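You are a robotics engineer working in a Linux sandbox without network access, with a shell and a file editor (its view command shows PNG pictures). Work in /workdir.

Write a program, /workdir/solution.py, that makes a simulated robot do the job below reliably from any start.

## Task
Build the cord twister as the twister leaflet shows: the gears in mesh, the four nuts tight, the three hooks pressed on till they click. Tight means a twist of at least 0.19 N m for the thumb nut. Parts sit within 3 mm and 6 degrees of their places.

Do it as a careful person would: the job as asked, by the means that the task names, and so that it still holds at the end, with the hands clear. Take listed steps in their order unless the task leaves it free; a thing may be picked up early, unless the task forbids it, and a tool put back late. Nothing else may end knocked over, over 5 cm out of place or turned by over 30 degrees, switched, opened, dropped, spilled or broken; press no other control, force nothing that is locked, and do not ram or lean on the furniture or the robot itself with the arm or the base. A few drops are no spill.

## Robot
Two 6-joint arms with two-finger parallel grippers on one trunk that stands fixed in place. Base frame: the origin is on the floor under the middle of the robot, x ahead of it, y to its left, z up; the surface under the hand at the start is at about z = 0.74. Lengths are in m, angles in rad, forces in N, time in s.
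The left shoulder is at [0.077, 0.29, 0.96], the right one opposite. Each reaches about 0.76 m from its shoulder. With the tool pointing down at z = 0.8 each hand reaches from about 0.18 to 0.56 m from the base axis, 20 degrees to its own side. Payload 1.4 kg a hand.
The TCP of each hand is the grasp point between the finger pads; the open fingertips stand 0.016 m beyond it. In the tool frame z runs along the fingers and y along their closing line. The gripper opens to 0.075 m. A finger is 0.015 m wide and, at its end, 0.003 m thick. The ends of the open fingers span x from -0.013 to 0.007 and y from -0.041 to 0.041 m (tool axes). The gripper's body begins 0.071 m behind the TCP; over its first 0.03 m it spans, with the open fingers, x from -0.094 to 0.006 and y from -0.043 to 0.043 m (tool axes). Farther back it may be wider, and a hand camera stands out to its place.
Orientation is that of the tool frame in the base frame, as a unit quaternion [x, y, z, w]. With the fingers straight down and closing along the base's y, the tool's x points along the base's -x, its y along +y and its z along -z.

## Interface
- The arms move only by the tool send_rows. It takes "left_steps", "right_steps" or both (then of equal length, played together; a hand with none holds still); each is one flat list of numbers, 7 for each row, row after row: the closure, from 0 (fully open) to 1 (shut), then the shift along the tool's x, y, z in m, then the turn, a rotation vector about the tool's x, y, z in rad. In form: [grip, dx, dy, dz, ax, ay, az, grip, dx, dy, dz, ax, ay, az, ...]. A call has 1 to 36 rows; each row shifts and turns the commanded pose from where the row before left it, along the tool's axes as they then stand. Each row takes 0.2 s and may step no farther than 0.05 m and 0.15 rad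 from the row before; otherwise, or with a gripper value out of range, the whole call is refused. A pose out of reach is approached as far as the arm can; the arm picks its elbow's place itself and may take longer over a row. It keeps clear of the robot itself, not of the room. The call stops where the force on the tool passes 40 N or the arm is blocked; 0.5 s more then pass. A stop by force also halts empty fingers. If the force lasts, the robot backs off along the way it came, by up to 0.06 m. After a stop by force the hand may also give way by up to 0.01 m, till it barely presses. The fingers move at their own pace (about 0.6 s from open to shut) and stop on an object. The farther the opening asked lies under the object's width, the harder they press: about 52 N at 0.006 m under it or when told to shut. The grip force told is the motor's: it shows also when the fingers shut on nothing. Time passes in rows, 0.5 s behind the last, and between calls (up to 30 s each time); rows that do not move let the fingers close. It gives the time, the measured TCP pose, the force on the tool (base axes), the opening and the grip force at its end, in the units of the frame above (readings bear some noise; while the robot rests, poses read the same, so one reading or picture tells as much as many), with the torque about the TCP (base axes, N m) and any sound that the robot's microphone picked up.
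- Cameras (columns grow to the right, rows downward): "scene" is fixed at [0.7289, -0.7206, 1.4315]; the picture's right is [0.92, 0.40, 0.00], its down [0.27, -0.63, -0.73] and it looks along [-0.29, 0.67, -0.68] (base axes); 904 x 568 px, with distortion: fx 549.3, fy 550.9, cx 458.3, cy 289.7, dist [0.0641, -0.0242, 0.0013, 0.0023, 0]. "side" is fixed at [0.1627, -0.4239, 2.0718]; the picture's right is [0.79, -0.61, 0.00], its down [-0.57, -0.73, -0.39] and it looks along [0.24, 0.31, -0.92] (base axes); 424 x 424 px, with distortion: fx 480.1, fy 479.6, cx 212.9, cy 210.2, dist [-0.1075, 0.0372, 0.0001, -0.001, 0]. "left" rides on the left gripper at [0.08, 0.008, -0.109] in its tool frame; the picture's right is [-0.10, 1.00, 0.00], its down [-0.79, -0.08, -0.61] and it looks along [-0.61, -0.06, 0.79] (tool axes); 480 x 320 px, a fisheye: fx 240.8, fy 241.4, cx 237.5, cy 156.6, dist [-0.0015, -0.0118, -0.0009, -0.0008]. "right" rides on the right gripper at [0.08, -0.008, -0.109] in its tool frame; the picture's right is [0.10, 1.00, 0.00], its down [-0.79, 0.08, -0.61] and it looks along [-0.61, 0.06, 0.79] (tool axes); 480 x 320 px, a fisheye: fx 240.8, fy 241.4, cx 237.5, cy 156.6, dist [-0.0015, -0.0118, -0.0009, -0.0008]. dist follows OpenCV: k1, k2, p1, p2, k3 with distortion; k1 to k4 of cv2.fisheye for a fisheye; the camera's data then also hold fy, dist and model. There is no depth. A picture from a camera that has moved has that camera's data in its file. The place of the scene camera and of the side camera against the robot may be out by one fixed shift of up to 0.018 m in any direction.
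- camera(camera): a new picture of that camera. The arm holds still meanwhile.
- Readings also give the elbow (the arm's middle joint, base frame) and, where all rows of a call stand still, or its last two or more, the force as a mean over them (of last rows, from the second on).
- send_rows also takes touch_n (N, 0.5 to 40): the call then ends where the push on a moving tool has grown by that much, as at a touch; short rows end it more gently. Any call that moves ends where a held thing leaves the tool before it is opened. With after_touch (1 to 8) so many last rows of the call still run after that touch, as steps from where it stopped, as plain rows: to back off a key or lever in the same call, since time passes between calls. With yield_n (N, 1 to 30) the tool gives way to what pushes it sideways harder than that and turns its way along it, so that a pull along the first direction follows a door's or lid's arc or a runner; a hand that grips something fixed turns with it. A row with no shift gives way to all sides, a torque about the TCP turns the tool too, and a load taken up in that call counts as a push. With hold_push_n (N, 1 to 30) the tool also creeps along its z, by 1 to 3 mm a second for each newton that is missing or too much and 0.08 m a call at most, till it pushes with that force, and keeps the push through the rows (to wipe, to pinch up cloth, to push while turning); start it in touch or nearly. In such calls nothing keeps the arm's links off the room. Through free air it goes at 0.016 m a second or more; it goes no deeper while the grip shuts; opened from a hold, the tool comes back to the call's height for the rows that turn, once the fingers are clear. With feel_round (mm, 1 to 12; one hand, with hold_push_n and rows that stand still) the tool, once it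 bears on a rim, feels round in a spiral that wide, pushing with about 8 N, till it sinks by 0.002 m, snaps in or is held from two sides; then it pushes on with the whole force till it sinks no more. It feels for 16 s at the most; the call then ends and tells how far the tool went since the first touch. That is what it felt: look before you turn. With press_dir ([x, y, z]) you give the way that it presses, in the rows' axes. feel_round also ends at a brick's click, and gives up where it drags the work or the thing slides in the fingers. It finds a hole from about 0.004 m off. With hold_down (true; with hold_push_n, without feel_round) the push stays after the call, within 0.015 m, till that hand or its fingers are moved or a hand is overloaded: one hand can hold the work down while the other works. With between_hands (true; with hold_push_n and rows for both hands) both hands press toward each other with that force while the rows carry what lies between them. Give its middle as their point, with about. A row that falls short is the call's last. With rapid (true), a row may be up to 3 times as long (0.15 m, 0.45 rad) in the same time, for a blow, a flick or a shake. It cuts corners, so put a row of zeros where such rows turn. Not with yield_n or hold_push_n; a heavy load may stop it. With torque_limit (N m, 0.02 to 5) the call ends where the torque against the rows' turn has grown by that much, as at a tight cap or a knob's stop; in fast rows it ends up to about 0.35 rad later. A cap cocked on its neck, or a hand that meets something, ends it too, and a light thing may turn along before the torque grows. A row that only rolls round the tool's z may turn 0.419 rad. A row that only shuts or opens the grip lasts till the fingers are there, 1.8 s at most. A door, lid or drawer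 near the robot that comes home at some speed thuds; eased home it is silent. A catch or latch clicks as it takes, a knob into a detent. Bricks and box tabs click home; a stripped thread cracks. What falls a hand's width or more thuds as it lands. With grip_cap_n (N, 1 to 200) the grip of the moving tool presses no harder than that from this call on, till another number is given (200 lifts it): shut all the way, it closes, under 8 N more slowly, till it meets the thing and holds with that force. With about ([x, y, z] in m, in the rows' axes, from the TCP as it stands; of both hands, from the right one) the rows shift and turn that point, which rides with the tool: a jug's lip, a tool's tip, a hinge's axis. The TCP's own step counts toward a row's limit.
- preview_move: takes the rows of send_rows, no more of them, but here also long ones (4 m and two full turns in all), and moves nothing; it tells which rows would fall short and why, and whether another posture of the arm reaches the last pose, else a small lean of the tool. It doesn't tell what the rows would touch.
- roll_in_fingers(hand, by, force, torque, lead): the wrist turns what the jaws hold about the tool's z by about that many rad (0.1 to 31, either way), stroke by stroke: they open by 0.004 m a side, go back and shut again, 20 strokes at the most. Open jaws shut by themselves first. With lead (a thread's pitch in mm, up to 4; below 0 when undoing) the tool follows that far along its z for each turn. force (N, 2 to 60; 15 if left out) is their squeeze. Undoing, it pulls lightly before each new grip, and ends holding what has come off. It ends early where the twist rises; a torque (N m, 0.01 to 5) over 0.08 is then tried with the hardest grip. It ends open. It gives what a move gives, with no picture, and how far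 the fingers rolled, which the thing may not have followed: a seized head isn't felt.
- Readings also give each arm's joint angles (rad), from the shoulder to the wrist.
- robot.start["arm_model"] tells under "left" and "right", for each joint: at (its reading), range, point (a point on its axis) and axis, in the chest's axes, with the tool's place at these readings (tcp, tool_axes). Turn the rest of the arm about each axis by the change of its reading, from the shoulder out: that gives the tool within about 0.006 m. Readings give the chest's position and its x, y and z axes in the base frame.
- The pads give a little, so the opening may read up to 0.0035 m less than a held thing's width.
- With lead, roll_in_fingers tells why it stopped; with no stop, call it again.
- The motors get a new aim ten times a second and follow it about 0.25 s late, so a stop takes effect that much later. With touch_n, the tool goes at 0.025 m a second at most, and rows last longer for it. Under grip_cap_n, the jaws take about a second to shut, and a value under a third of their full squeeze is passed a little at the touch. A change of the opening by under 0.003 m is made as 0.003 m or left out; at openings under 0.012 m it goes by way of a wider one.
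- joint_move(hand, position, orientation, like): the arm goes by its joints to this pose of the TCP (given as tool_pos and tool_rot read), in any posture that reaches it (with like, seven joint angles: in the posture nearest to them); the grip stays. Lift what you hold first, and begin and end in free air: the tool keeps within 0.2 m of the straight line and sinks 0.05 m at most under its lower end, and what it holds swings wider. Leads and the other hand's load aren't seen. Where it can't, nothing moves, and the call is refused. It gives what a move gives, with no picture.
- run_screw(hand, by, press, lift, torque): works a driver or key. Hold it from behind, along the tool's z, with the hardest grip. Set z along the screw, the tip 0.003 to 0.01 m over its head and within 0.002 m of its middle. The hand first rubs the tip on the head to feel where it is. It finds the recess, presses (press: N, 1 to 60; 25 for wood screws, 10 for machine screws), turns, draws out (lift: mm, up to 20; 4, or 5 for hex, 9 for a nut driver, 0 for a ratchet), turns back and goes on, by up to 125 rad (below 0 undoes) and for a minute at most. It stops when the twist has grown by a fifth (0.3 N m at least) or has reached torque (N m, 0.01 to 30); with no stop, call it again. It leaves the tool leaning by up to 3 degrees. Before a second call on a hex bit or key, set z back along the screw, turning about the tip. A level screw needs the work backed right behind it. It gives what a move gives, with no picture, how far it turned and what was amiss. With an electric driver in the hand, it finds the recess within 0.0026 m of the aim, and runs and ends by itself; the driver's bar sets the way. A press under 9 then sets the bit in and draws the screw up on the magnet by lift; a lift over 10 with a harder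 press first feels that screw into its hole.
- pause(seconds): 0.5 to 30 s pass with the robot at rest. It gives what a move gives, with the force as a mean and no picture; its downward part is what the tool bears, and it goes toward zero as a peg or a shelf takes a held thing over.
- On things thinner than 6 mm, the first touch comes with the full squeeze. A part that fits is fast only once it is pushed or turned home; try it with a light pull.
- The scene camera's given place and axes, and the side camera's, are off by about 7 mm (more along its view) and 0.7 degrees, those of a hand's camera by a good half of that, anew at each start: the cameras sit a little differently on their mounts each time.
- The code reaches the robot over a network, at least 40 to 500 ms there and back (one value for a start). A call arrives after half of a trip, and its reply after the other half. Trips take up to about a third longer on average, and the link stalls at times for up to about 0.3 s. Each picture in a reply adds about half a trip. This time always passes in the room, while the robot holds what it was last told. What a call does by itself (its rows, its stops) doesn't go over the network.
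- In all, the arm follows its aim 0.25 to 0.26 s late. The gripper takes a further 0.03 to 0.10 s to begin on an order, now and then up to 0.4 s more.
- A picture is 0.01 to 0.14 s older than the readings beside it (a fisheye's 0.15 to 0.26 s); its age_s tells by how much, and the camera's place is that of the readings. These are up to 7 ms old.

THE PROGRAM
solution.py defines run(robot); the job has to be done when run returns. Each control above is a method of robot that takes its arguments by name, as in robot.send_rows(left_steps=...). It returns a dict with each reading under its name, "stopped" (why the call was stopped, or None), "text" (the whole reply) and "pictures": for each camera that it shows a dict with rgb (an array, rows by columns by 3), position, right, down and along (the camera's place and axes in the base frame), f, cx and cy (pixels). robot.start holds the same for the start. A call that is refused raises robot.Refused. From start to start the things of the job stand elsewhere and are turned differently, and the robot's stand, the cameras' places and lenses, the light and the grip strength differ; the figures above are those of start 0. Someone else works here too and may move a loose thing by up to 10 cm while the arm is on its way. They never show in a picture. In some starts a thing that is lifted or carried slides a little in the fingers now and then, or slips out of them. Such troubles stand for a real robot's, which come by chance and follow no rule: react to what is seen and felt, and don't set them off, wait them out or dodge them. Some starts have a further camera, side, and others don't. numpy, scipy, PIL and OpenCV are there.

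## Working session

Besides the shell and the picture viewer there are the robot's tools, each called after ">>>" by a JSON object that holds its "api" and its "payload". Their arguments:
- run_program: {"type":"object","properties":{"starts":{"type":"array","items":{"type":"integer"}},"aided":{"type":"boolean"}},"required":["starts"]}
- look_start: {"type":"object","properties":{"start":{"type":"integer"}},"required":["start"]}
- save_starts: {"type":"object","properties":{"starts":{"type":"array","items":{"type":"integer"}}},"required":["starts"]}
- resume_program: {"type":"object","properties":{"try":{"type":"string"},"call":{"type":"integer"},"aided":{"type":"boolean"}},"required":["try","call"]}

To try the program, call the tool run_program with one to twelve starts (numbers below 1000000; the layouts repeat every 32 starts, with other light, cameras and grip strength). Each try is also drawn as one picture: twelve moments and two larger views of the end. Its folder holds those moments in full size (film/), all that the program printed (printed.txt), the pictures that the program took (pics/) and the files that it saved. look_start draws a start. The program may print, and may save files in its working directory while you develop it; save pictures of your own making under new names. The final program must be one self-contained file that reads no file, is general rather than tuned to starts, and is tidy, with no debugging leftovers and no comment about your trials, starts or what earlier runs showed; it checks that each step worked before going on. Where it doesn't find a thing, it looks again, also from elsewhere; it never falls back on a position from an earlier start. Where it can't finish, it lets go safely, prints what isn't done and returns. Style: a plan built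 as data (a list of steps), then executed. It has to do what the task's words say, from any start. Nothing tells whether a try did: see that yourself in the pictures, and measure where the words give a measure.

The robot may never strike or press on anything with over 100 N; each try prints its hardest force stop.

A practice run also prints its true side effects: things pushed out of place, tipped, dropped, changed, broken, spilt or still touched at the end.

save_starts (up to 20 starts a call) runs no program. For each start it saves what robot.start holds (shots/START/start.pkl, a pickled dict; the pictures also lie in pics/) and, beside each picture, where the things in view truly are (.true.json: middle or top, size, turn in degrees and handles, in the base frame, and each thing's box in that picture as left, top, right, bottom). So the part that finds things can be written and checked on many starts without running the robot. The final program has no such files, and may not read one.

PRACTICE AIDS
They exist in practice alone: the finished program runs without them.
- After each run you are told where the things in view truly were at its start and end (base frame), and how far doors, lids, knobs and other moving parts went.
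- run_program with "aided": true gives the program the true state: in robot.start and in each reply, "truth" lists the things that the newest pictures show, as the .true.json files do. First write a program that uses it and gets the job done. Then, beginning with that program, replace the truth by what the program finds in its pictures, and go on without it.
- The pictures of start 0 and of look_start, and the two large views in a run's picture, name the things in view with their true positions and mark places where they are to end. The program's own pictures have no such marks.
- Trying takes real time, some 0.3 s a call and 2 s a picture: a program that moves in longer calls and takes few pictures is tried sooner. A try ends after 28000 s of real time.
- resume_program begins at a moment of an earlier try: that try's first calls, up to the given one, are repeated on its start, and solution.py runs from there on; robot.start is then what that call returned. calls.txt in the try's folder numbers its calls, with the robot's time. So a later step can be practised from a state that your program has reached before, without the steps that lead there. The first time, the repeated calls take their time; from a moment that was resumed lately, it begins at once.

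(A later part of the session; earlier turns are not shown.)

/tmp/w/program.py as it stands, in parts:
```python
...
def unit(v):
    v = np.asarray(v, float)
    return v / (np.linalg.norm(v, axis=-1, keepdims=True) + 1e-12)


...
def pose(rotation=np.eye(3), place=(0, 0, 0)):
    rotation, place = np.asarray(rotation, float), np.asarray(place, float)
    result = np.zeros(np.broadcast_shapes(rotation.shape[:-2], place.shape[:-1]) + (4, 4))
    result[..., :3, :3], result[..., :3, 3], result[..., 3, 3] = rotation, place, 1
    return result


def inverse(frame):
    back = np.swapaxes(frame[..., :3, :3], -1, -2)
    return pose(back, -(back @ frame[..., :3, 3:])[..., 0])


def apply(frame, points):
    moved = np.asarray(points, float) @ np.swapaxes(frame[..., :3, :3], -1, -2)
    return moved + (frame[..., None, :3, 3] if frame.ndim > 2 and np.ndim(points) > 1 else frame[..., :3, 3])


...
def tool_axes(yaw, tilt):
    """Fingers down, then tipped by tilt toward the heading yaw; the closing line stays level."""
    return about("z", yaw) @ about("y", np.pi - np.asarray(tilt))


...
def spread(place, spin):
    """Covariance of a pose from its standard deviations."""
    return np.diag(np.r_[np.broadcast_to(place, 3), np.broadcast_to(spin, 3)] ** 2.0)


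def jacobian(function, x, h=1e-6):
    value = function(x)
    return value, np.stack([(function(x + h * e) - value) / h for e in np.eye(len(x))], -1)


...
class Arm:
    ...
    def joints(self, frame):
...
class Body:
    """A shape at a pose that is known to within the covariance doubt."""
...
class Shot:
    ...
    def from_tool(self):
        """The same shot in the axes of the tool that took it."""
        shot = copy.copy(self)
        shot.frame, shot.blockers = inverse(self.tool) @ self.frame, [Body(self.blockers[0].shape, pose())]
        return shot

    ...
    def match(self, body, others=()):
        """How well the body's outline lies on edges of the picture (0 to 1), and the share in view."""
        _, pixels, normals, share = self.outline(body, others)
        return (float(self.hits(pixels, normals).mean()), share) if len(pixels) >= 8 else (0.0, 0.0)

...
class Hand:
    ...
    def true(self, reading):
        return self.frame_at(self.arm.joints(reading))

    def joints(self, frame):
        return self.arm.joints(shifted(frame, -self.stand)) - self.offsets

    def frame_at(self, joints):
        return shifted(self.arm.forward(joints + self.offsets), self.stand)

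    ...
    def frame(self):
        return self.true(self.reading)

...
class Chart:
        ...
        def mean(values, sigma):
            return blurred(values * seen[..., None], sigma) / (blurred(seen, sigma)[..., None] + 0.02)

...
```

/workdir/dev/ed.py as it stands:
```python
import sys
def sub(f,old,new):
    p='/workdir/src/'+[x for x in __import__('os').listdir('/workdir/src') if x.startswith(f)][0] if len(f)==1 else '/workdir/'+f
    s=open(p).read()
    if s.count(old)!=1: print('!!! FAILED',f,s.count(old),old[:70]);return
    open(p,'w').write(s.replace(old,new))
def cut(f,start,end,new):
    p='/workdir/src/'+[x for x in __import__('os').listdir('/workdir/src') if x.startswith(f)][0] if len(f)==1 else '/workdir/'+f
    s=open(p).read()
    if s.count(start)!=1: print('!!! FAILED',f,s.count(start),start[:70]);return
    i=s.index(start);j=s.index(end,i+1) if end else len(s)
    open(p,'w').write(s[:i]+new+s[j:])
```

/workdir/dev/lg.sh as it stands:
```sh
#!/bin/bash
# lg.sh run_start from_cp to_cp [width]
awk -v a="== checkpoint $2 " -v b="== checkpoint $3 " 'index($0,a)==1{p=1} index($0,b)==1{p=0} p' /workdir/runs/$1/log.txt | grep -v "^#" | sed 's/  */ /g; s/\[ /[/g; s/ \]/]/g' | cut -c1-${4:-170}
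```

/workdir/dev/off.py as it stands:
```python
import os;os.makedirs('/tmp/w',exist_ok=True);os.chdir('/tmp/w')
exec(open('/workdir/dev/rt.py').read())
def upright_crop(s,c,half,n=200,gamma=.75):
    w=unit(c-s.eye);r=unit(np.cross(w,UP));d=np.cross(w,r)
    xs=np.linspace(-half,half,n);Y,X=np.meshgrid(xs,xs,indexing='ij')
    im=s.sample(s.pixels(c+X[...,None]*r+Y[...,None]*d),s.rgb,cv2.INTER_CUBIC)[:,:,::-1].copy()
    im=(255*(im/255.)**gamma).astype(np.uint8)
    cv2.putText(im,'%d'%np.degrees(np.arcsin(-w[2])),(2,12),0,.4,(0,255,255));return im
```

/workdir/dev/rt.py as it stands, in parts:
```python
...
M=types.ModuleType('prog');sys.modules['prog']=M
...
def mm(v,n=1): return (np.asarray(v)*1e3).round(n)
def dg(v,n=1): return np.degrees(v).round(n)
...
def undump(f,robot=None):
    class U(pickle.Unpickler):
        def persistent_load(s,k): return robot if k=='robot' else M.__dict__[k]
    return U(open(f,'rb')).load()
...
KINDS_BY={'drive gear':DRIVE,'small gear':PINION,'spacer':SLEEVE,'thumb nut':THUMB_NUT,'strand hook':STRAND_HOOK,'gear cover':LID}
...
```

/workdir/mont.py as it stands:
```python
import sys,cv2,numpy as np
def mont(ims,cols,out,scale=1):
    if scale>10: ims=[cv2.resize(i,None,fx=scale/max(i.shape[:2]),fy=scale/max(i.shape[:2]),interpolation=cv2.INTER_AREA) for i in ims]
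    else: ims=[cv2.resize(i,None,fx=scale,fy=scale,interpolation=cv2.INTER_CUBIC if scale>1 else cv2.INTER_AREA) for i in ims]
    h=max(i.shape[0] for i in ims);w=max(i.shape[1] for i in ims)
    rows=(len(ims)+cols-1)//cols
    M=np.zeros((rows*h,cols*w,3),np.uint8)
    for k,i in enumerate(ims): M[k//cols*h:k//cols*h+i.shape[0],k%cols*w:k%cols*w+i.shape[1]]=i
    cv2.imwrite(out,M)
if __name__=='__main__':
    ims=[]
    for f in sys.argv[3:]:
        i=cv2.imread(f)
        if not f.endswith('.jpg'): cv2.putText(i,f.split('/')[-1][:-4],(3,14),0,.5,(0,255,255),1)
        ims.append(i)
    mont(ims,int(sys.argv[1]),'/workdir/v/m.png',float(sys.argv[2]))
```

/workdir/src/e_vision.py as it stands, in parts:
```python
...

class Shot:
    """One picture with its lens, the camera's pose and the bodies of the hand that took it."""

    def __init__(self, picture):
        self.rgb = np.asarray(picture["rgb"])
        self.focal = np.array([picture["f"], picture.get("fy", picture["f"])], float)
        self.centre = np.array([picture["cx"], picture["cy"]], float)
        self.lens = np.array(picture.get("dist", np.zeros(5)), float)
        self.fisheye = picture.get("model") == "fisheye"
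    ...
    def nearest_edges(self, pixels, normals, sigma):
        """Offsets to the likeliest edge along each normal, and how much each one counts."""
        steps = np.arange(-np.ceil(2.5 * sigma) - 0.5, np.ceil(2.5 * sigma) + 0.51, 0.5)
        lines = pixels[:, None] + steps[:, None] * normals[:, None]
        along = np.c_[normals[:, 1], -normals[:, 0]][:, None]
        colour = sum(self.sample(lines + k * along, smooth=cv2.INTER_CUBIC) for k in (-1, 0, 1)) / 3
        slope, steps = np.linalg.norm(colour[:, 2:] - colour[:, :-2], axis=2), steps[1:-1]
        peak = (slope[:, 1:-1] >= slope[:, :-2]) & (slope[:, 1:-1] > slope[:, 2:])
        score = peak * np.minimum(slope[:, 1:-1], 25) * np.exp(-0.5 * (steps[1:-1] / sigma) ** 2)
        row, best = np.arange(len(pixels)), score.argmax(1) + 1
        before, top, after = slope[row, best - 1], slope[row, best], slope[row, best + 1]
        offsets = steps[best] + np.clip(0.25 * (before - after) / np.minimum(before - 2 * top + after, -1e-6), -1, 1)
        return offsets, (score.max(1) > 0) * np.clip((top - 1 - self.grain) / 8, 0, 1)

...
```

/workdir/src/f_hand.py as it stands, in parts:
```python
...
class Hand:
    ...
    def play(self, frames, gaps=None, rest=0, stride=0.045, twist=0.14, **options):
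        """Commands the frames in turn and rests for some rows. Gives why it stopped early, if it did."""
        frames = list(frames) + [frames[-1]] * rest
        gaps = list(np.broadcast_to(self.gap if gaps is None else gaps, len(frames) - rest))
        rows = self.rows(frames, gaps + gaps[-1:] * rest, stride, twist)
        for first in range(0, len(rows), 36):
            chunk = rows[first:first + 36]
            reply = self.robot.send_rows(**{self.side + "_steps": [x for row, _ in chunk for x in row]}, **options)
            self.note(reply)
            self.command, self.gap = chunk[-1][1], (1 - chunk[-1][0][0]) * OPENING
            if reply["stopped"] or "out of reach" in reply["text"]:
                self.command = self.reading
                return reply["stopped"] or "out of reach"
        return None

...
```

```bash
cd /workdir && cat > dev/t43.py <<'E'
exec(open('/workdir/dev/off.py').read())
from collections import defaultdict
R=defaultdict(list)
G={'10':(-8.1,2.3),'13':(6,-5.1),'16':(11.5,-2.1),'2':(3.7,.2),'5':(-3,4.1),'7':(1.5,2.2),'8':(-2.5,1.1)}
for s,g in G.items():
    d=f'/workdir/runs/032_start{s}';g=np.r_[g,0]*MM;seen=set()
    for f in sorted(glob.glob(d+'/ins/*.pkl')):
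        load,kind,shot,others,T=undump(f);key=(kind.name,tuple(np.round(load.frame[:3,3]*500)))
        if key in seen: continue
        seen.add(key)
        v=shot.from_tool();o=[Body(b.shape,inverse(shot.tool)@b.frame) for b in others]
        u=unit(load.middle-v.eye);doubt=spread(.001,.02);doubt[:3,:3]+=np.outer(u,u)*.01**2
        b=fit(Body(load.shape,load.frame,doubt),[v],o);b=fit(Body(load.shape,load.frame,doubt),[v],o,b.frame)
        sc=v.match(b,o)[0]
        c=apply(shot.tool,b.middle);tt=[np.array(t['centre']) for t in T if KINDS_BY.get(t['name']) is kind]
        if not tt or sc<.45: continue
        t=min(tt,key=lambda t:np.linalg.norm(t-c))-g;w=unit(c-shot.eye)
        c0=apply(shot.tool,load.middle)
        if np.linalg.norm(t-c)<.012: R[kind.name].append([(t-c)@w,(t-c0)@w,np.linalg.norm(c-shot.eye),np.sqrt(u@b.doubt[:3,:3]@u),(t-c)@unit(np.cross(np.cross(w,UP),w)),int(s)/1e3,w[2]/1e3])
for k,v in R.items():
    v=np.array(v)*1e3;print(k,len(v),'fit range err med',np.median(v[:,0]).round(1),'sd',v[:,0].std().round(1),'| prior err',np.median(v[:,1]).round(1),v[:,1].std().round(1),'dist',v[:,2].mean().round(),'sd',np.median(v[:,3]).round(1),'up',np.median(v[:,4]).round(1),v[:,4].std().round(1))
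    print('    by start',{int(s):np.median(v[v[:,5].round()==s,1]).round(1) for s in set(v[:,5].round())})
E
python dev/t43.py | sed 's/np.float64//g'; python - <<'E'
import json
T=json.load(open('/workdir/shots/0/pics/000_scene.true.json')) if __import__('os').path.exists('/workdir/shots/0/pics/000_scene.true.json') else None
import glob
f=glob.glob('/workdir/shots/0/**/*scene*.true.json',recursive=True)[0];T=json.load(open(f));T=T['things'] if isinstance(T,dict) else T
s=set()
for t in T:
    if t['name'] not in s: s.add(t['name']);print({k:v for k,v in t.items() if k not in('box',)})
E
```

```text
drive gear 12 fit range err med 1.3 sd 1.7 | prior err 0.1 1.1 dist 145.0 sd 0.9 up -0.4 1.2
    by start {2: (0.7), 5: (-0.4), 7: (1.7), 8: (-0.7), 10: (-0.6), 13: (1.6), 16: (-0.7)}
small gear 24 fit range err med 1.9 sd 1.3 | prior err 1.7 1.5 dist 157.0 sd 1.7 up 1.1 1.1
    by start {2: (1.8), 5: (2.2), 7: (0.8), 8: (0.9), 10: (-0.9), 13: (3.2), 16: (3.0)}
spacer 34 fit range err med -2.4 sd 2.1 | prior err -2.8 1.3 dist 143.0 sd 1.5 up -0.4 2.8
    by start {2: (-2.9), 5: (-1.6), 7: (-1.5), 8: (-3.2), 10: (-4.0), 13: (-1.8), 16: (-2.9)}
cover 14 fit range err med 0.7 sd 1.2 | prior err 0.5 1.3 dist 144.0 sd 0.2 up -0.8 1.9
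    by start {2: (1.1), 5: (3.0), 7: (0.9), 8: (-0.3), 10: (-0.1), 13: (3.1), 16: (-0.2)}
thumb nut 28 fit range err med -1.3 sd 2.1 | prior err -0.8 1.8 dist 144.0 sd 2.2 up 0.5 2.7
    by start {2: (-1.1), 5: (0.9), 7: (1.4), 8: (-0.5), 10: (-2.3), 13: (0.3), 16: (-1.6)}
hook 13 fit range err med -0.7 sd 3.6 | prior err -0.3 2.6 dist 149.0 sd 2.5 up 0.6 1.7
    by start {16: (-1.1), 10: (-1.5), 2: (1.4)}
{'name': 'drive gear', 'centre': [0.637, 0.277, 0.783], 'size': [0.054, 0.054, 0.07], 'yaw': -48.0, 'tilt': 0, 'foot_top_z': [0.748, 0.818]}
{'name': 'small gear', 'centre': [0.515, 0.14, 0.8], 'size': [0.034, 0.034, 0.052], 'yaw': -90.0, 'tilt': 0, 'foot_top_z': [0.774, 0.826]}
{'name': 'spacer', 'centre': [0.677, -0.11, 0.758], 'size': [0.016, 0.016, 0.036], 'yaw': 127.0, 'tilt': 0, 'foot_top_z': [0.74, 0.775]}
{'name': 'gear cover', 'centre': [0.572, -0.257, 0.775], 'size': [0.144, 0.144, 0.023], 'yaw': -90.0, 'tilt': 0, 'foot_top_z': [0.764, 0.787]}
{'name': 'thumb nut', 'centre': [0.406, 0.077, 0.755], 'size': [0.025, 0.025, 0.014], 'yaw': -73.0, 'tilt': 0, 'foot_top_z': [0.748, 0.762]}
{'name': 'strand hook', 'centre': [0.363, 0.289, 0.75], 'size': [0.019, 0.018, 0.042], 'yaw': 6.0, 'tilt': 87, 'foot_top_z': [0.74, 0.761]}
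```

```bash
cd /workdir && python - <<'E'
exec(open('/workdir/dev/ed.py').read())
sub('e','''        return offsets, (score.max(1) > 0)''','''        behind, ahead = (colour[row, np.clip(best + 1 + k, 0, len(steps) + 1)].mean(1) + 5 for k in (-3, 3))
        offsets = offsets + BLOOM * (ahead - behind) / (ahead + behind)
        return offsets, (score.max(1) > 0)''')
sub('e','class Shot:','''# How many pixels white spreads into black in a picture.
BLOOM = 0.5


class Shot:''')
s=open('dev/t43.py').read()
s=s.replace("from collections","M.BLOOM=float(sys.argv[1])\nfrom collections").replace("""    print('    by start',{int(s):np.median(v[v[:,5].round()==s,1])""","""    print('    by start',{int(s):np.median(v[v[:,5].round()==s,0])""")
open('dev/t43.py','w').write(s)
E
for b in 0 0.5 0.9; do echo == $b; python dev/t43.py $b | sed 's/np.float64//g; s/| prior.*dist/dist/'; done
```

```text
== 0
drive gear 12 fit range err med 1.3 sd 1.7 dist 145.0 sd 0.9 up -0.4 1.2
    by start {2: (1.7), 5: (-0.1), 7: (2.1), 8: (-0.4), 10: (0.4), 13: (2.3), 16: (1.4)}
small gear 24 fit range err med 1.9 sd 1.3 dist 157.0 sd 1.7 up 1.1 1.1
    by start {2: (2.2), 5: (1.8), 7: (0.8), 8: (1.0), 10: (-0.1), 13: (3.6), 16: (3.3)}
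spacer 34 fit range err med -2.4 sd 2.1 dist 143.0 sd 1.5 up -0.4 2.8
    by start {2: (-2.8), 5: (-1.6), 7: (-0.9), 8: (-2.4), 10: (-3.6), 13: (-1.5), 16: (-2.4)}
cover 14 fit range err med 0.7 sd 1.2 dist 144.0 sd 0.2 up -0.8 1.9
    by start {2: (1.1), 5: (3.2), 7: (1.2), 8: (0.3), 10: (0.1), 13: (3.1), 16: (-0.2)}
thumb nut 28 fit range err med -1.3 sd 2.1 dist 144.0 sd 2.2 up 0.5 2.7
    by start {2: (-0.7), 5: (-0.9), 7: (0.9), 8: (-1.5), 10: (-0.8), 13: (-0.5), 16: (-2.7)}
hook 13 fit range err med -0.7 sd 3.6 dist 149.0 sd 2.5 up 0.6 1.7
    by start {16: (-4.5), 10: (-0.3), 2: (0.7)}
== 0.5
drive gear 12 fit range err med 1.6 sd 2.0 dist 144.0 sd 0.9 up -0.4 1.2
    by start {2: (2.1), 5: (0.2), 7: (4.7), 8: (-0.1), 10: (1.9), 13: (2.4), 16: (1.4)}
small gear 24 fit range err med 1.3 sd 1.1 dist 158.0 sd 1.6 up 1.1 1.1
    by start {2: (1.8), 5: (1.3), 7: (0.1), 8: (0.4), 10: (-0.2), 13: (2.7), 16: (2.4)}
spacer 34 fit range err med -1.1 sd 2.2 dist 141.0 sd 1.5 up -0.4 2.8
    by start {2: (-1.5), 5: (0.3), 7: (0.8), 8: (-1.1), 10: (-2.1), 13: (-0.3), 16: (-0.6)}
cover 14 fit range err med 0.7 sd 1.3 dist 144.0 sd 0.2 up -0.8 2.0
    by start {2: (1.1), 5: (3.2), 7: (1.2), 8: (0.2), 10: (0.1), 13: (3.3), 16: (-0.1)}
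thumb nut 28 fit range err med 0.0 sd 2.2 dist 143.0 sd 2.2 up 0.4 2.7
    by start {2: (0.9), 5: (0.9), 7: (2.1), 8: (-0.5), 10: (0.2), 13: (0.6), 16: (-1.8)}
hook 13 fit range err med 0.5 sd 3.3 dist 149.0 sd 2.4 up 0.5 1.7
    by start {16: (-3.7), 10: (0.6), 2: (1.8)}
== 0.9
drive gear 12 fit range err med 1.9 sd 2.4 dist 144.0 sd 0.9 up -0.3 1.2
    by start {2: (2.2), 5: (0.4), 7: (6.8), 8: (0.0), 10: (3.2), 13: (2.3), 16: (1.4)}
small gear 24 fit range err med 0.6 sd 1.0 dist 158.0 sd 1.7 up 1.1 1.1
    by start {2: (1.5), 5: (0.8), 7: (-0.2), 8: (0.3), 10: (-0.3), 13: (2.3), 16: (1.8)}
spacer 34 fit range err med -0.1 sd 2.3 dist 140.0 sd 1.4 up -0.4 2.8
    by start {2: (-0.4), 5: (1.8), 7: (2.1), 8: (-0.2), 10: (-1.1), 13: (0.7), 16: (0.8)}
cover 14 fit range err med 0.8 sd 1.3 dist 144.0 sd 0.2 up -0.8 2.0
    by start {2: (1.1), 5: (3.2), 7: (1.2), 8: (0.2), 10: (0.1), 13: (3.3), 16: (-0.1)}
thumb nut 28 fit range err med 0.7 sd 2.4 dist 142.0 sd 2.1 up 0.4 2.7
    by start {2: (2.3), 5: (2.3), 7: (2.9), 8: (0.3), 10: (0.5), 13: (2.1), 16: (-1.1)}
hook 13 fit range err med 1.2 sd 3.2 dist 148.0 sd 2.3 up 0.3 1.7
    by start {16: (-3.1), 10: (1.5), 2: (2.2)}
```

```bash
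cd /workdir && sed -i 's/^BLOOM = 0.5/BLOOM = 0.7/' src/e_vision.py; dev/lg.sh 032_start2 19 22 150 | grep -v "track\|LINED" | head -70
```

```text
== checkpoint 19 call 922 press hook 1 on real 1914 cpu 89
 PLAN hook at [385. 133. 757.] spots 0 0.6s -> None
 PLAN hook at [409. 388. 756.] spots 0 0.2s -> left cost 1.6 w 17 tilt -20>70 final True to [577. 165. 821.]
 INSPECT ov131 sc 0.45 sh 0.76 moved [-1.9 0. -1.1]mm [0.6 0.3 -0.1]deg at [8.1 0. 15.2] tilt 90.5 TRUE [9. 3. 1.] tilt 89 yaw -9.0
 INSPECT ov132 sc 0.73 sh 0.44 moved [0.7 -0. -0.6]mm [-0.9 -1.4 1.3]deg at [8.8 0. 14.7] tilt 1.9 TRUE [5. -1. 1.] tilt 1 yaw -12.0
 SIGHT [-4.4 0.2 -0.8]mm [-0.1 0.2 0.]deg [0.4 0.2 0.1]
 INSPECT ov133 sc 0.76 sh 0.44 moved [0.1 -0. -0.1]mm [-0.1 0.4 0.1]deg at [8.9 -0. 14.6] tilt 0.5 TRUE [5. -1. 1.] tilt 1 yaw -12.0
 SIGHT [0. 0. 0.]mm [0. 0. 0.]deg [1.5 1.5 1.5]
 INSPECT ov134 sc 0.75 sh 0.44 moved [0.1 -0. -0.1]mm [0. 0.3 0.]deg at [9. -0. 14.5] tilt 0.7 TRUE [5. -1. 2.] tilt 1 yaw -12.0
 SIGHT [-0.8 1.5 0.4]mm [0.3 -0.3 0.]deg [0.6 0.1 0.2]
 TAP hook blocked free [-0.9 0.6 1.4] [-0.4 0.1 -0.2] end [1.5 -0.6 -2.6] tilt 71
 TAP hook blocked free [-1. -0.6 1.4] [-0.4 0. -0.4] end [1.1 -0.8 -2.5] tilt 71
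 INSPECT ov135 sc 0.75 sh 0.44 moved [0. -0. -0.]mm [-0. 0.2 0.]deg at [9. -0. 14.5] tilt 0.2 TRUE [5. 1. 1.] tilt 1 yaw -12.0
 SIGHT [-2.6 -0.9 0.7]mm [-0.1 -0.7 -0.]deg [0.5 0.2 0.1]
 TAP hook blocked free [-0.1 -0.1 0.2] [0.1 0.2 0.] end [2.4 0.2 -3.3] tilt 72
 TAP hook blocked free [0. 0.2 -0.8] [0.2 0.2 0.1] end [1.6 -1.1 -2.8] tilt 71
 TAP hook blocked free [0.6 0.1 -0.7] [0.2 0.2 0.2] end [3.5 0.7 -3.4] tilt 72
 TAP hook blocked free [0.1 0.9 1.9] [0.2 0.2 0.2] end [3.6 -1. -3.3] tilt 72
 TAP hook blocked free [0. 0.5 2.8] [0.2 0.2 0.1] end [4. 0.9 -3.4] tilt 72
 TAP hook blocked free [-0.4 -0.3 -0.2] [0.2 0.2 -0.1] end [2.1 -0.5 -2.] tilt 71
 INSPECT ov136 sc 0.73 sh 0.44 moved [0. -0. -0.1]mm [0. 0.1 -0.]deg at [9. -0. 14.4] tilt 0.6 TRUE [5. -2. 1.] tilt 1 yaw -12.0
 SIGHT [-2. 0.9 0.7]mm [-0.1 -0.7 0.]deg [0.5 0.2 0.1]
 TAP hook IN free [-0.5 -0.6 0.] [0.3 0.2 0.1] end [0.1 0. -8.4] tilt 70
 PRESSED False [1.6 1.5 -2.]mm [-0.5 -3.3 1.3]deg
 INSPECT ov137 sc 0.71 sh 0.44 moved [-0. -0. -0.1]mm [0.1 0.3 -0.1]deg at [9. -0.1 14.3] tilt 0.5 TRUE [5. -0. 1.] tilt 2 yaw -12.0
 SIGHT [-2.5 -0.4 0.8]mm [-0.1 -0.7 -0.]deg [0.5 0.2 0.1]
 TAP hook blocked free [-0.4 0.1 1.2] [0.1 0.2 -0.1] end [2.7 -0.6 -2.8] tilt 72
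 TAP hook blocked free [-0.9 0.5 -0.1] [0.1 0.2 -0.1] end [1.1 -0.6 -3.] tilt 72
 TAP hook blocked free [0.3 0.9 0.3] [-0. 0.2 0.] end [3.4 -0.6 -4.1] tilt 72
 TAP hook blocked free [-0.1 0.9 0.3] [0.1 0.2 -0.2] end [2.3 -1.8 -2.8] tilt 72
 TAP hook blocked free [-0.3 0.9 1.3] [0.2 0.1 -0.1] end [5. -1.5 -2.4] tilt 72
 TAP hook blocked free [-0.5 -0.1 -0.5] [0.1 0.1 -0.2] end [1.9 -0.6 -2.3] tilt 72
 INSPECT ov138 sc 0.73 sh 0.44 moved [0. -0. -0.]mm [0.1 0.2 -0.]deg at [9. -0.1 14.3] tilt 0.5 TRUE [4. -1. 1.] tilt 2 yaw -12.0
 SIGHT [-1. 1.2 1.]mm [-0. -0.6 0.]deg [0.5 0.2 0.1]
 TAP hook blocked free [0.2 0.5 -0.1] [-0. 0.3 0.1] end [2.2 -0. -3.7] tilt 72
 TAP hook blocked free [-0.1 -0.1 0.2] [-0.1 0.3 0.] end [1.6 -0.6 -3.4] tilt 72
 TAP hook IN free [-0.4 0.6 0.7] [-0. 0.2 0.1] end [0.5 0.2 -6.2] tilt 71
 PRESSED False [0.3 -0.4 -1.1]mm [-1.3 -3.2 0.2]deg
!!! press hook 1 on: the hook does not go into its place
 INSPECT ov139 sc 0.64 sh 0.44 moved [-0.1 -0. -0.1]mm [0. 0.1 0.1]deg at [9. -0.1 14.1] tilt 2.4 TRUE [6. 2. 1.] tilt 2 yaw -13.0
 IDENT ov[140, 141] hook at [439. 460. 756.] asked [434. 451. 756.] sc 0.65 tilt 89.0 head 22.0 2.1s TRUE [8. -2. 1.] tilt 90 yaw -67.0
 PLAN hook at [385. 133. 757.] spots 0 0.7s -> None
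 PLAN hook at [439. 460. 757.] spots 0 0.2s -> left cost 1.5 w 17 tilt -10>80 final True to [577. 165. 821.]
 INSPECT ov145 sc 0.68 sh 0.85 moved [0.7 -0.1 0.4]mm [1.4 0.9 0.4]deg at [14.7 -0.1 14.4] tilt 90.3 TRUE [11. -1. -0.] tilt 90 yaw -68.0
 INSPECT ov146 sc 0.80 sh 0.42 moved [0.1 -0. 0.1]mm [1. -0.1 0.3]deg at [14.8 -0.1 14.6] tilt 0.2 TRUE [5. 1. 1.] tilt 1 yaw -122.0
 SIGHT [-1.5 0.1 -1.]mm [-0.1 -0.6 0.1]deg [0.8 0.6 0.1]
 TAP hook IN free [0.3 -0.6 1.8] [-0.1 -0.2 0.2] end [0.5 1.2 -7.1] tilt 81
 PRESSED True [-0.3 0.7 0.2]mm [0.1 -0.8 -0.5]deg
 SIGHT [-1. 1. -0.3]mm [0. -0.6 0.1]deg [1. 0.7 0.1]
 GAUGE ov147 hook h -0.9 sc 0.58 TRUE [3. -0. 1.] tilt 0 yaw -123.0
== checkpoint 20 call 1181 press hook 2 on real 2426 cpu 99
 PLAN hook at [385. 133. 757.] spots 0 0.7s -> None
 PLAN hook at [589. 505. 748.] spots 0 0.0s -> None
 PLAN hook at [385. 133. 757.] spots 2 0.8s -> right cost 5.1 w 17 tilt 45>-33 final False to [376. -55. 750.]
 INSPECT ov151 sc 0.53 sh 0.74 moved [-1.4 -0.1 -0.9]mm [0.5 0. -0.6]deg at [-7.4 -0.1 19.5] tilt 90.1 TRUE [8. -3. -0.] tilt 90 yaw -144.0
 IDENT ov[152, 153] hook at [380. -55. 767.] asked [373. -52. 756.] sc 0.58 tilt 1.0 head -134.0 2.1s TRUE [5. 2. 2.] tilt 0 yaw 108.0
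 PLAN hook at [380. -55. 768.] spots 0 0.2s -> left cost 0.3 w 17 tilt 10>10 final True to [516. 200. 821.]
 INSPECT ov157 sc 0.73 sh 0.69 moved [-0.7 -0. -0.5]mm [-0.2 0.5 -1.1]deg at [1.6 -0. 23.4] tilt 0.6 TRUE [5. 3. -0.] tilt 0 yaw 108.0
 INSPECT ov158 sc 0.63 sh 0.69 moved [-0.1 0. -0.1]mm [-0.1 0. -0.4]deg at [1.5 -0. 23.3] tilt 0.3 TRUE [5. 0. 3.] tilt 0 yaw 141.0
 SIGHT [-1.5 -1. 0.4]mm [-0.2 -0.2 0.]deg [0.2 0.1 0.3]
 TAP hook IN free [1.1 -0.5 0.4] [0.2 -0. -0.2] end [-0.4 -0.2 -7.2] tilt 11
 PRESSED True [-0.6 1. -2.2]mm [0.3 -0.1 -0.]deg
 SIGHT [-1.1 -0.6 0.5]mm [-0.1 -0.2 0.1]deg [0.2 0.1 0.3]
 GAUGE ov159 hook h -2.2 sc 0.38 TRUE [3. -0. 1.] tilt 0 yaw 141.0
== checkpoint 21 call 1247 press hook 3 on real 2528 cpu 105
 PLAN hook at [589. 505. 748.] spots 0 0.0s -> None
 PLAN hook at [589. 505. 748.] spots 2 0.7s -> left cost 6.5 w 17 tilt 20>20 final False to [358. -40. 756.]
 INSPECT ov163 sc 0.61 sh 0.71 moved [1. -0. 0.6]mm [0.2 0.7 -0.1]deg at [9. -0. 13.4] tilt 91.6 TRUE [9. -4. -2.] tilt 90 yaw 91.0
 IDENT ov[164, 165] hook at [375. -54. 758.] asked [372. -53. 756.] sc 0.55 tilt 90.0 head -38.0 2.2s TRUE [5. 2. -2.] tilt 90 yaw 49.0
 PLAN hook at [374. -54. 756.] spots 0 0.2s -> right cost 1.4 w 17 tilt -15>75 final True to [516. 130. 821.]
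```

```bash
cd /workdir && grep -n "PRESSED" runs/032_start2/log.txt | cut -d: -f1 | head -3 | while read n; do sed -n "$((n-17)),${n}p" runs/032_start2/log.txt | sed 's/send_rows//; s/ w=[^ ]* g=[^ ]*//; s/T=.*\]//' | cut -c1-190 | awk '/TAP/{p=1} p'; echo; done; python mont.py 4 300 runs/032_start2/ov/{132,135,146,147}.jpg
```

```text
  TAP hook IN free [-0.5 -0.6  0. ] [0.3 0.2 0.1] end [ 0.1  0.  -8.4] tilt 70
#1017 t=1862.9  l 3  p=[567.7 163.6 843.2] F=[-0.2, -0.3, 0.7]  
#1018 t=1864.4  l 4  p=[567.6 163.1 842.2] F=[0.5, -0.2, 3.7]  
#1019 t=1865.7  l 3  p=[566.8 162.7 841.4] F=[0.1, -0.1, 5.0]  
#1020 t=1867.2  l 4  p=[565.9 164.3 840.9] F=[2.2, -1.0, 4.6]  
#1021 t=1868.6  l 4  p=[564.4 162.5 838.9] F=[2.5, -0.9, 7.7]  
#1022 t=1869.9  l 3  p=[564.3 163.3 838.1] F=[3.2, -1.1, 8.0]  
#1023 t=1871.4  l 4  p=[563.5 163.6 836.7] F=[4.7, -1.8, 9.7]  
#1024 t=1872.7  l 3  p=[563.6 162.9 835.9] F=[0.7, -0.8, 14.3]  
#1025 t=1873.9  l 3  p=[563.  162.9 834.4] F=[-0.8, 0.9, 16.0]  
#1026 t=1875.5  l 4  p=[562.2 165.1 832.5] F=[2.4, -2.4, 16.5]  
#1027 t=1877.0  l 4  p=[562.5 163.6 832.5] F=[-1.1, -0.5, 18.2]  
#1028 t=1878.5  l 4  p=[561.4 162.7 829. ] F=[1.7, -0.5, 20.4]  
#1029 t=1879.8  l 3  p=[560.7 163.1 826.1] F=[1.4, -0.1, 21.3]  
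#1030 t=1881.3  l 4  p=[561.4 165.  824.5] F=[-3.7, -0.4, 27.7]  
#1031 t=1882.6  l 3  p=[561.  163.3 824.5] F=[0.6, -0.8, 26.4]  
#1032 t=1885.9  l 13  p=[568.8 164.4 841. ] F=[-15.9, 3.7, 13.2]  
  PRESSED False [ 1.6  1.5 -2. ]mm [-0.5 -3.3  1.3]deg

  TAP hook IN free [-0.4  0.6  0.7] [-0.   0.2  0.1] end [ 0.5  0.2 -6.2] tilt 71
#1111 t=1989.5  l 3  p=[568.  164.3 844.8] F=[-0.3, 0.1, 0.5]  
#1112 t=1991.0  l 4  p=[566.7 163.8 842.3] F=[1.7, -1.3, 2.5]  
#1113 t=1992.2  l 3  p=[566.  162.2 841.6] F=[0.9, -0.9, 2.9]  
#1114 t=1993.7  l 4  p=[566.5 164.2 840. ] F=[0.8, -0.8, 7.2]  
#1115 t=1995.0  l 3  p=[565.8 163.7 838.8] F=[0.7, -0.5, 8.5]  
#1116 t=1996.3  l 3  p=[565.3 164.3 837.4] F=[1.4, -1.8, 9.7]  
#1117 t=1997.7  l 3  p=[564.5 162.4 836.8] F=[2.0, -0.8, 11.3]  
#1118 t=1999.1  l 4  p=[564.6 164.6 835.7] F=[-1.1, -1.0, 15.8]  
#1119 t=2000.4  l 3  p=[565.  163.2 835. ] F=[-0.8, 0.4, 16.2]  
#1120 t=2001.9  l 4  p=[563.2 165.  832.5] F=[2.9, -1.7, 16.8]  
#1121 t=2003.2  l 3  p=[563.7 164.3 831.6] F=[-3.6, -1.0, 21.0]  
#1122 t=2004.7  l 4  p=[562.7 162.6 830.7] F=[0.0, -0.2, 22.1]  
#1123 t=2006.0  l 3  p=[562.5 165.  829.8] F=[4.0, -3.4, 20.1]  
#1124 t=2007.5  l 4  p=[560.6 161.8 825.1] F=[4.5, -0.4, 21.0]  
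#1125 t=2009.1  l 4  p=[568.5 162.9 842.1] F=[-6.2, 1.9, 8.3]  stops so far: 1 | stopped in row 4 (left hand): the arm was blocked (hand on something outside); the commanded pose is now the 
#1126 t=2010.5  l 3  p=[568.5 162.8 842. ] F=[-5.8, 0.7, 7.5]  stops so far: 1
  PRESSED False [ 0.3 -0.4 -1.1]mm [-1.3 -3.2  0.2]deg

  TAP hook IN free [ 0.3 -0.6  1.8] [-0.1 -0.2  0.2] end [ 0.5  1.2 -7.1] tilt 81
#1169 t=2078.4  l 3  p=[575.1 175.1 844.6] F=[0.7, -1.0, 0.1]  stops so far: 1
#1170 t=2080.0  l 4  p=[575.4 174.6 843.9] F=[-2.7, 0.0, 3.0]  stops so far: 1
#1171 t=2081.4  l 4  p=[573.1 173.8 843.3] F=[2.5, -0.7, 3.7]  stops so far: 1
#1172 t=2083.1  l 4  p=[574.6 175.9 841.8] F=[0.3, -1.6, 9.0]  stops so far: 1
#1173 t=2084.4  l 3  p=[574.3 174.9 841.6] F=[-1.4, -0.6, 9.1]  stops so far: 1
#1174 t=2085.9  l 4  p=[573.7 173.8 840.5] F=[-0.3, 0.9, 10.8]  stops so far: 1
#1175 t=2087.2  l 3  p=[573.8 176.2 839.5] F=[-0.6, -1.0, 14.1]  stops so far: 1
#1176 t=2088.5  l 3  p=[573.9 175.7 839.3] F=[0.2, -0.2, 15.3]  stops so far: 1
#1177 t=2089.8  l 3  p=[573.7 176.  837.8] F=[-0.3, -0.2, 16.5]  heard: snap | stops so far: 1
#1178 t=2091.9  l 7  p=[574.8 174.2 842.9] F=[-0.4, -0.1, 2.5]  stops so far: 1
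  PRESSED True [-0.3  0.7  0.2]mm [ 0.1 -0.8 -0.5]deg
```

View /workdir/v/m.png

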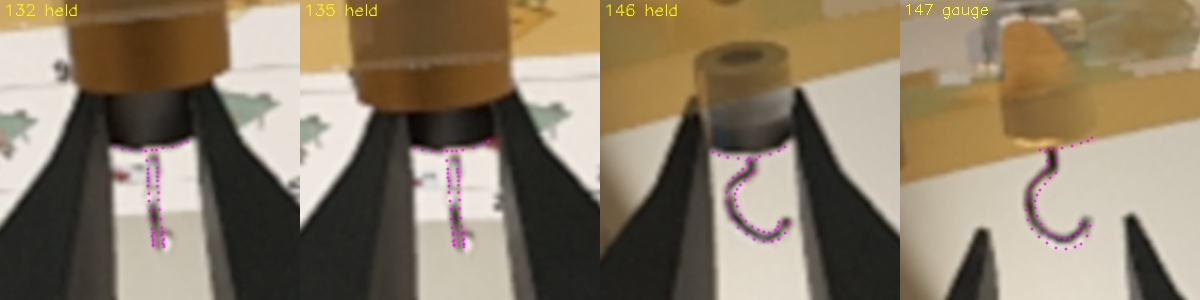

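```bash
cd /workdir && ls runs/*/k.txt; cat > dev/t44.py <<'E'
exec(open('/workdir/dev/off.py').read())
b=undump('/workdir/runs/032_start2/cp_19.pkl');h=b.hands[0]
print('neck',h.arm.neck,'reach',h.arm.reach,'upper',h.arm.upper,h.arm.fore)
for tilt in (10,45,70,80):
    T=pose(tool_axes(-.3,tilt*DEG),[.567,.163,.842]);q=h.joints(T);load=pose(place=[.009,0,.0145])
    _,J=jacobian(lambda s:(h.frame_at(q+s)@load)[:3,3],np.zeros(6))
    print(tilt,'q',dg(q),'lever z',mm(J[2]),'mm/N',(J[2]**2/M.SPRINGS*1e3).round(2),'x per Fz',(J[0]*J[2]/M.SPRINGS*1e3).round(2))
for f in glob.glob('/workdir/runs/*/k.txt'):
    k=np.loadtxt(f);print(f,len(k),[(np.polyfit(k[:,6+i],k[:,i],1)[0]**-1).round(1) for i in range(6)],abs(k[:,6:]).max(0).round(1))
E
python dev/t44.py | sed 's/np.float64//g'
```

```text
runs/018_start5/k.txt
runs/019_start5/k.txt
neck 0.073967286186751 reach [0.044  0.     0.1663] upper 0.26402640019513196 0.2522429384541815
10 q [-15.6  76.1  13.3  78.8  -0.2   4.3] lever z [   0.  -493.2 -236.9    8.     0.6    0. ] mm/N [0.   0.44 0.28 0.01 0.   0.  ] x per Fz [ 0.    0.12  0.23 -0.17  0.    0.  ]
45 q [-15.2  35.2 100.1  -2.1  -1.4   4.1] lever z [   0.  -508.7 -356.6 -142.6   -2.4    0. ] mm/N [0.   0.47 0.64 1.69 0.   0.  ] x per Fz [ 0.    0.12  0.6   2.5  -0.01  0.  ]
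70 q [-14.9  35.6 123.9 -51.3  -2.2   3.4] lever z [   0.  -515.4 -361.3 -221.1   -2.3    0. ] mm/N [0.   0.48 0.65 4.07 0.   0.  ] x per Fz [ 0.    0.12  0.61  2.44 -0.01  0.  ]
80 q [-14.8  41.5 128.2 -71.6  -2.4   3. ] lever z [   0.  -517.5 -342.3 -241.5   -1.3    0. ] mm/N [0.   0.49 0.59 4.86 0.   0.  ] x per Fz [ 0.    0.12  0.54  1.88 -0.01  0.  ]
/workdir/runs/019_start5/k.txt 8 [(992.4), (-531.8), (-163.3), (-13.4), (-146.3), (-119.2)] [0.4 9.6 3.  0.7 0.2 0.1]
/workdir/runs/018_start5/k.txt 36 [(-270.5), (2702.1), (-282.5), (-1230.8), (-43.1), (-14.1)] [0.8 2.7 1.8 0.7 0.3 0.3]
```

```bash
cd /workdir && wc -l src/*.py && ls runs | tail -12
```

```text
   114 src/a_head.py
    61 src/b_arm.py
   122 src/c_shape.py
    61 src/d_parts.py
   190 src/e_vision.py
   237 src/f_hand.py
    80 src/g_space.py
    76 src/h_calibrate.py
   216 src/i_grasp.py
   155 src/j_find.py
   143 src/k_cell.py
   114 src/l_finder.py
   149 src/m_handle.py
   299 src/n_build.py
    43 src/z_plan.py
  2060 total
031_start13
031_start16
031_start5
031_start9
032_start10
032_start13
032_start16
032_start2
032_start5
032_start7
032_start8
032_start9
```

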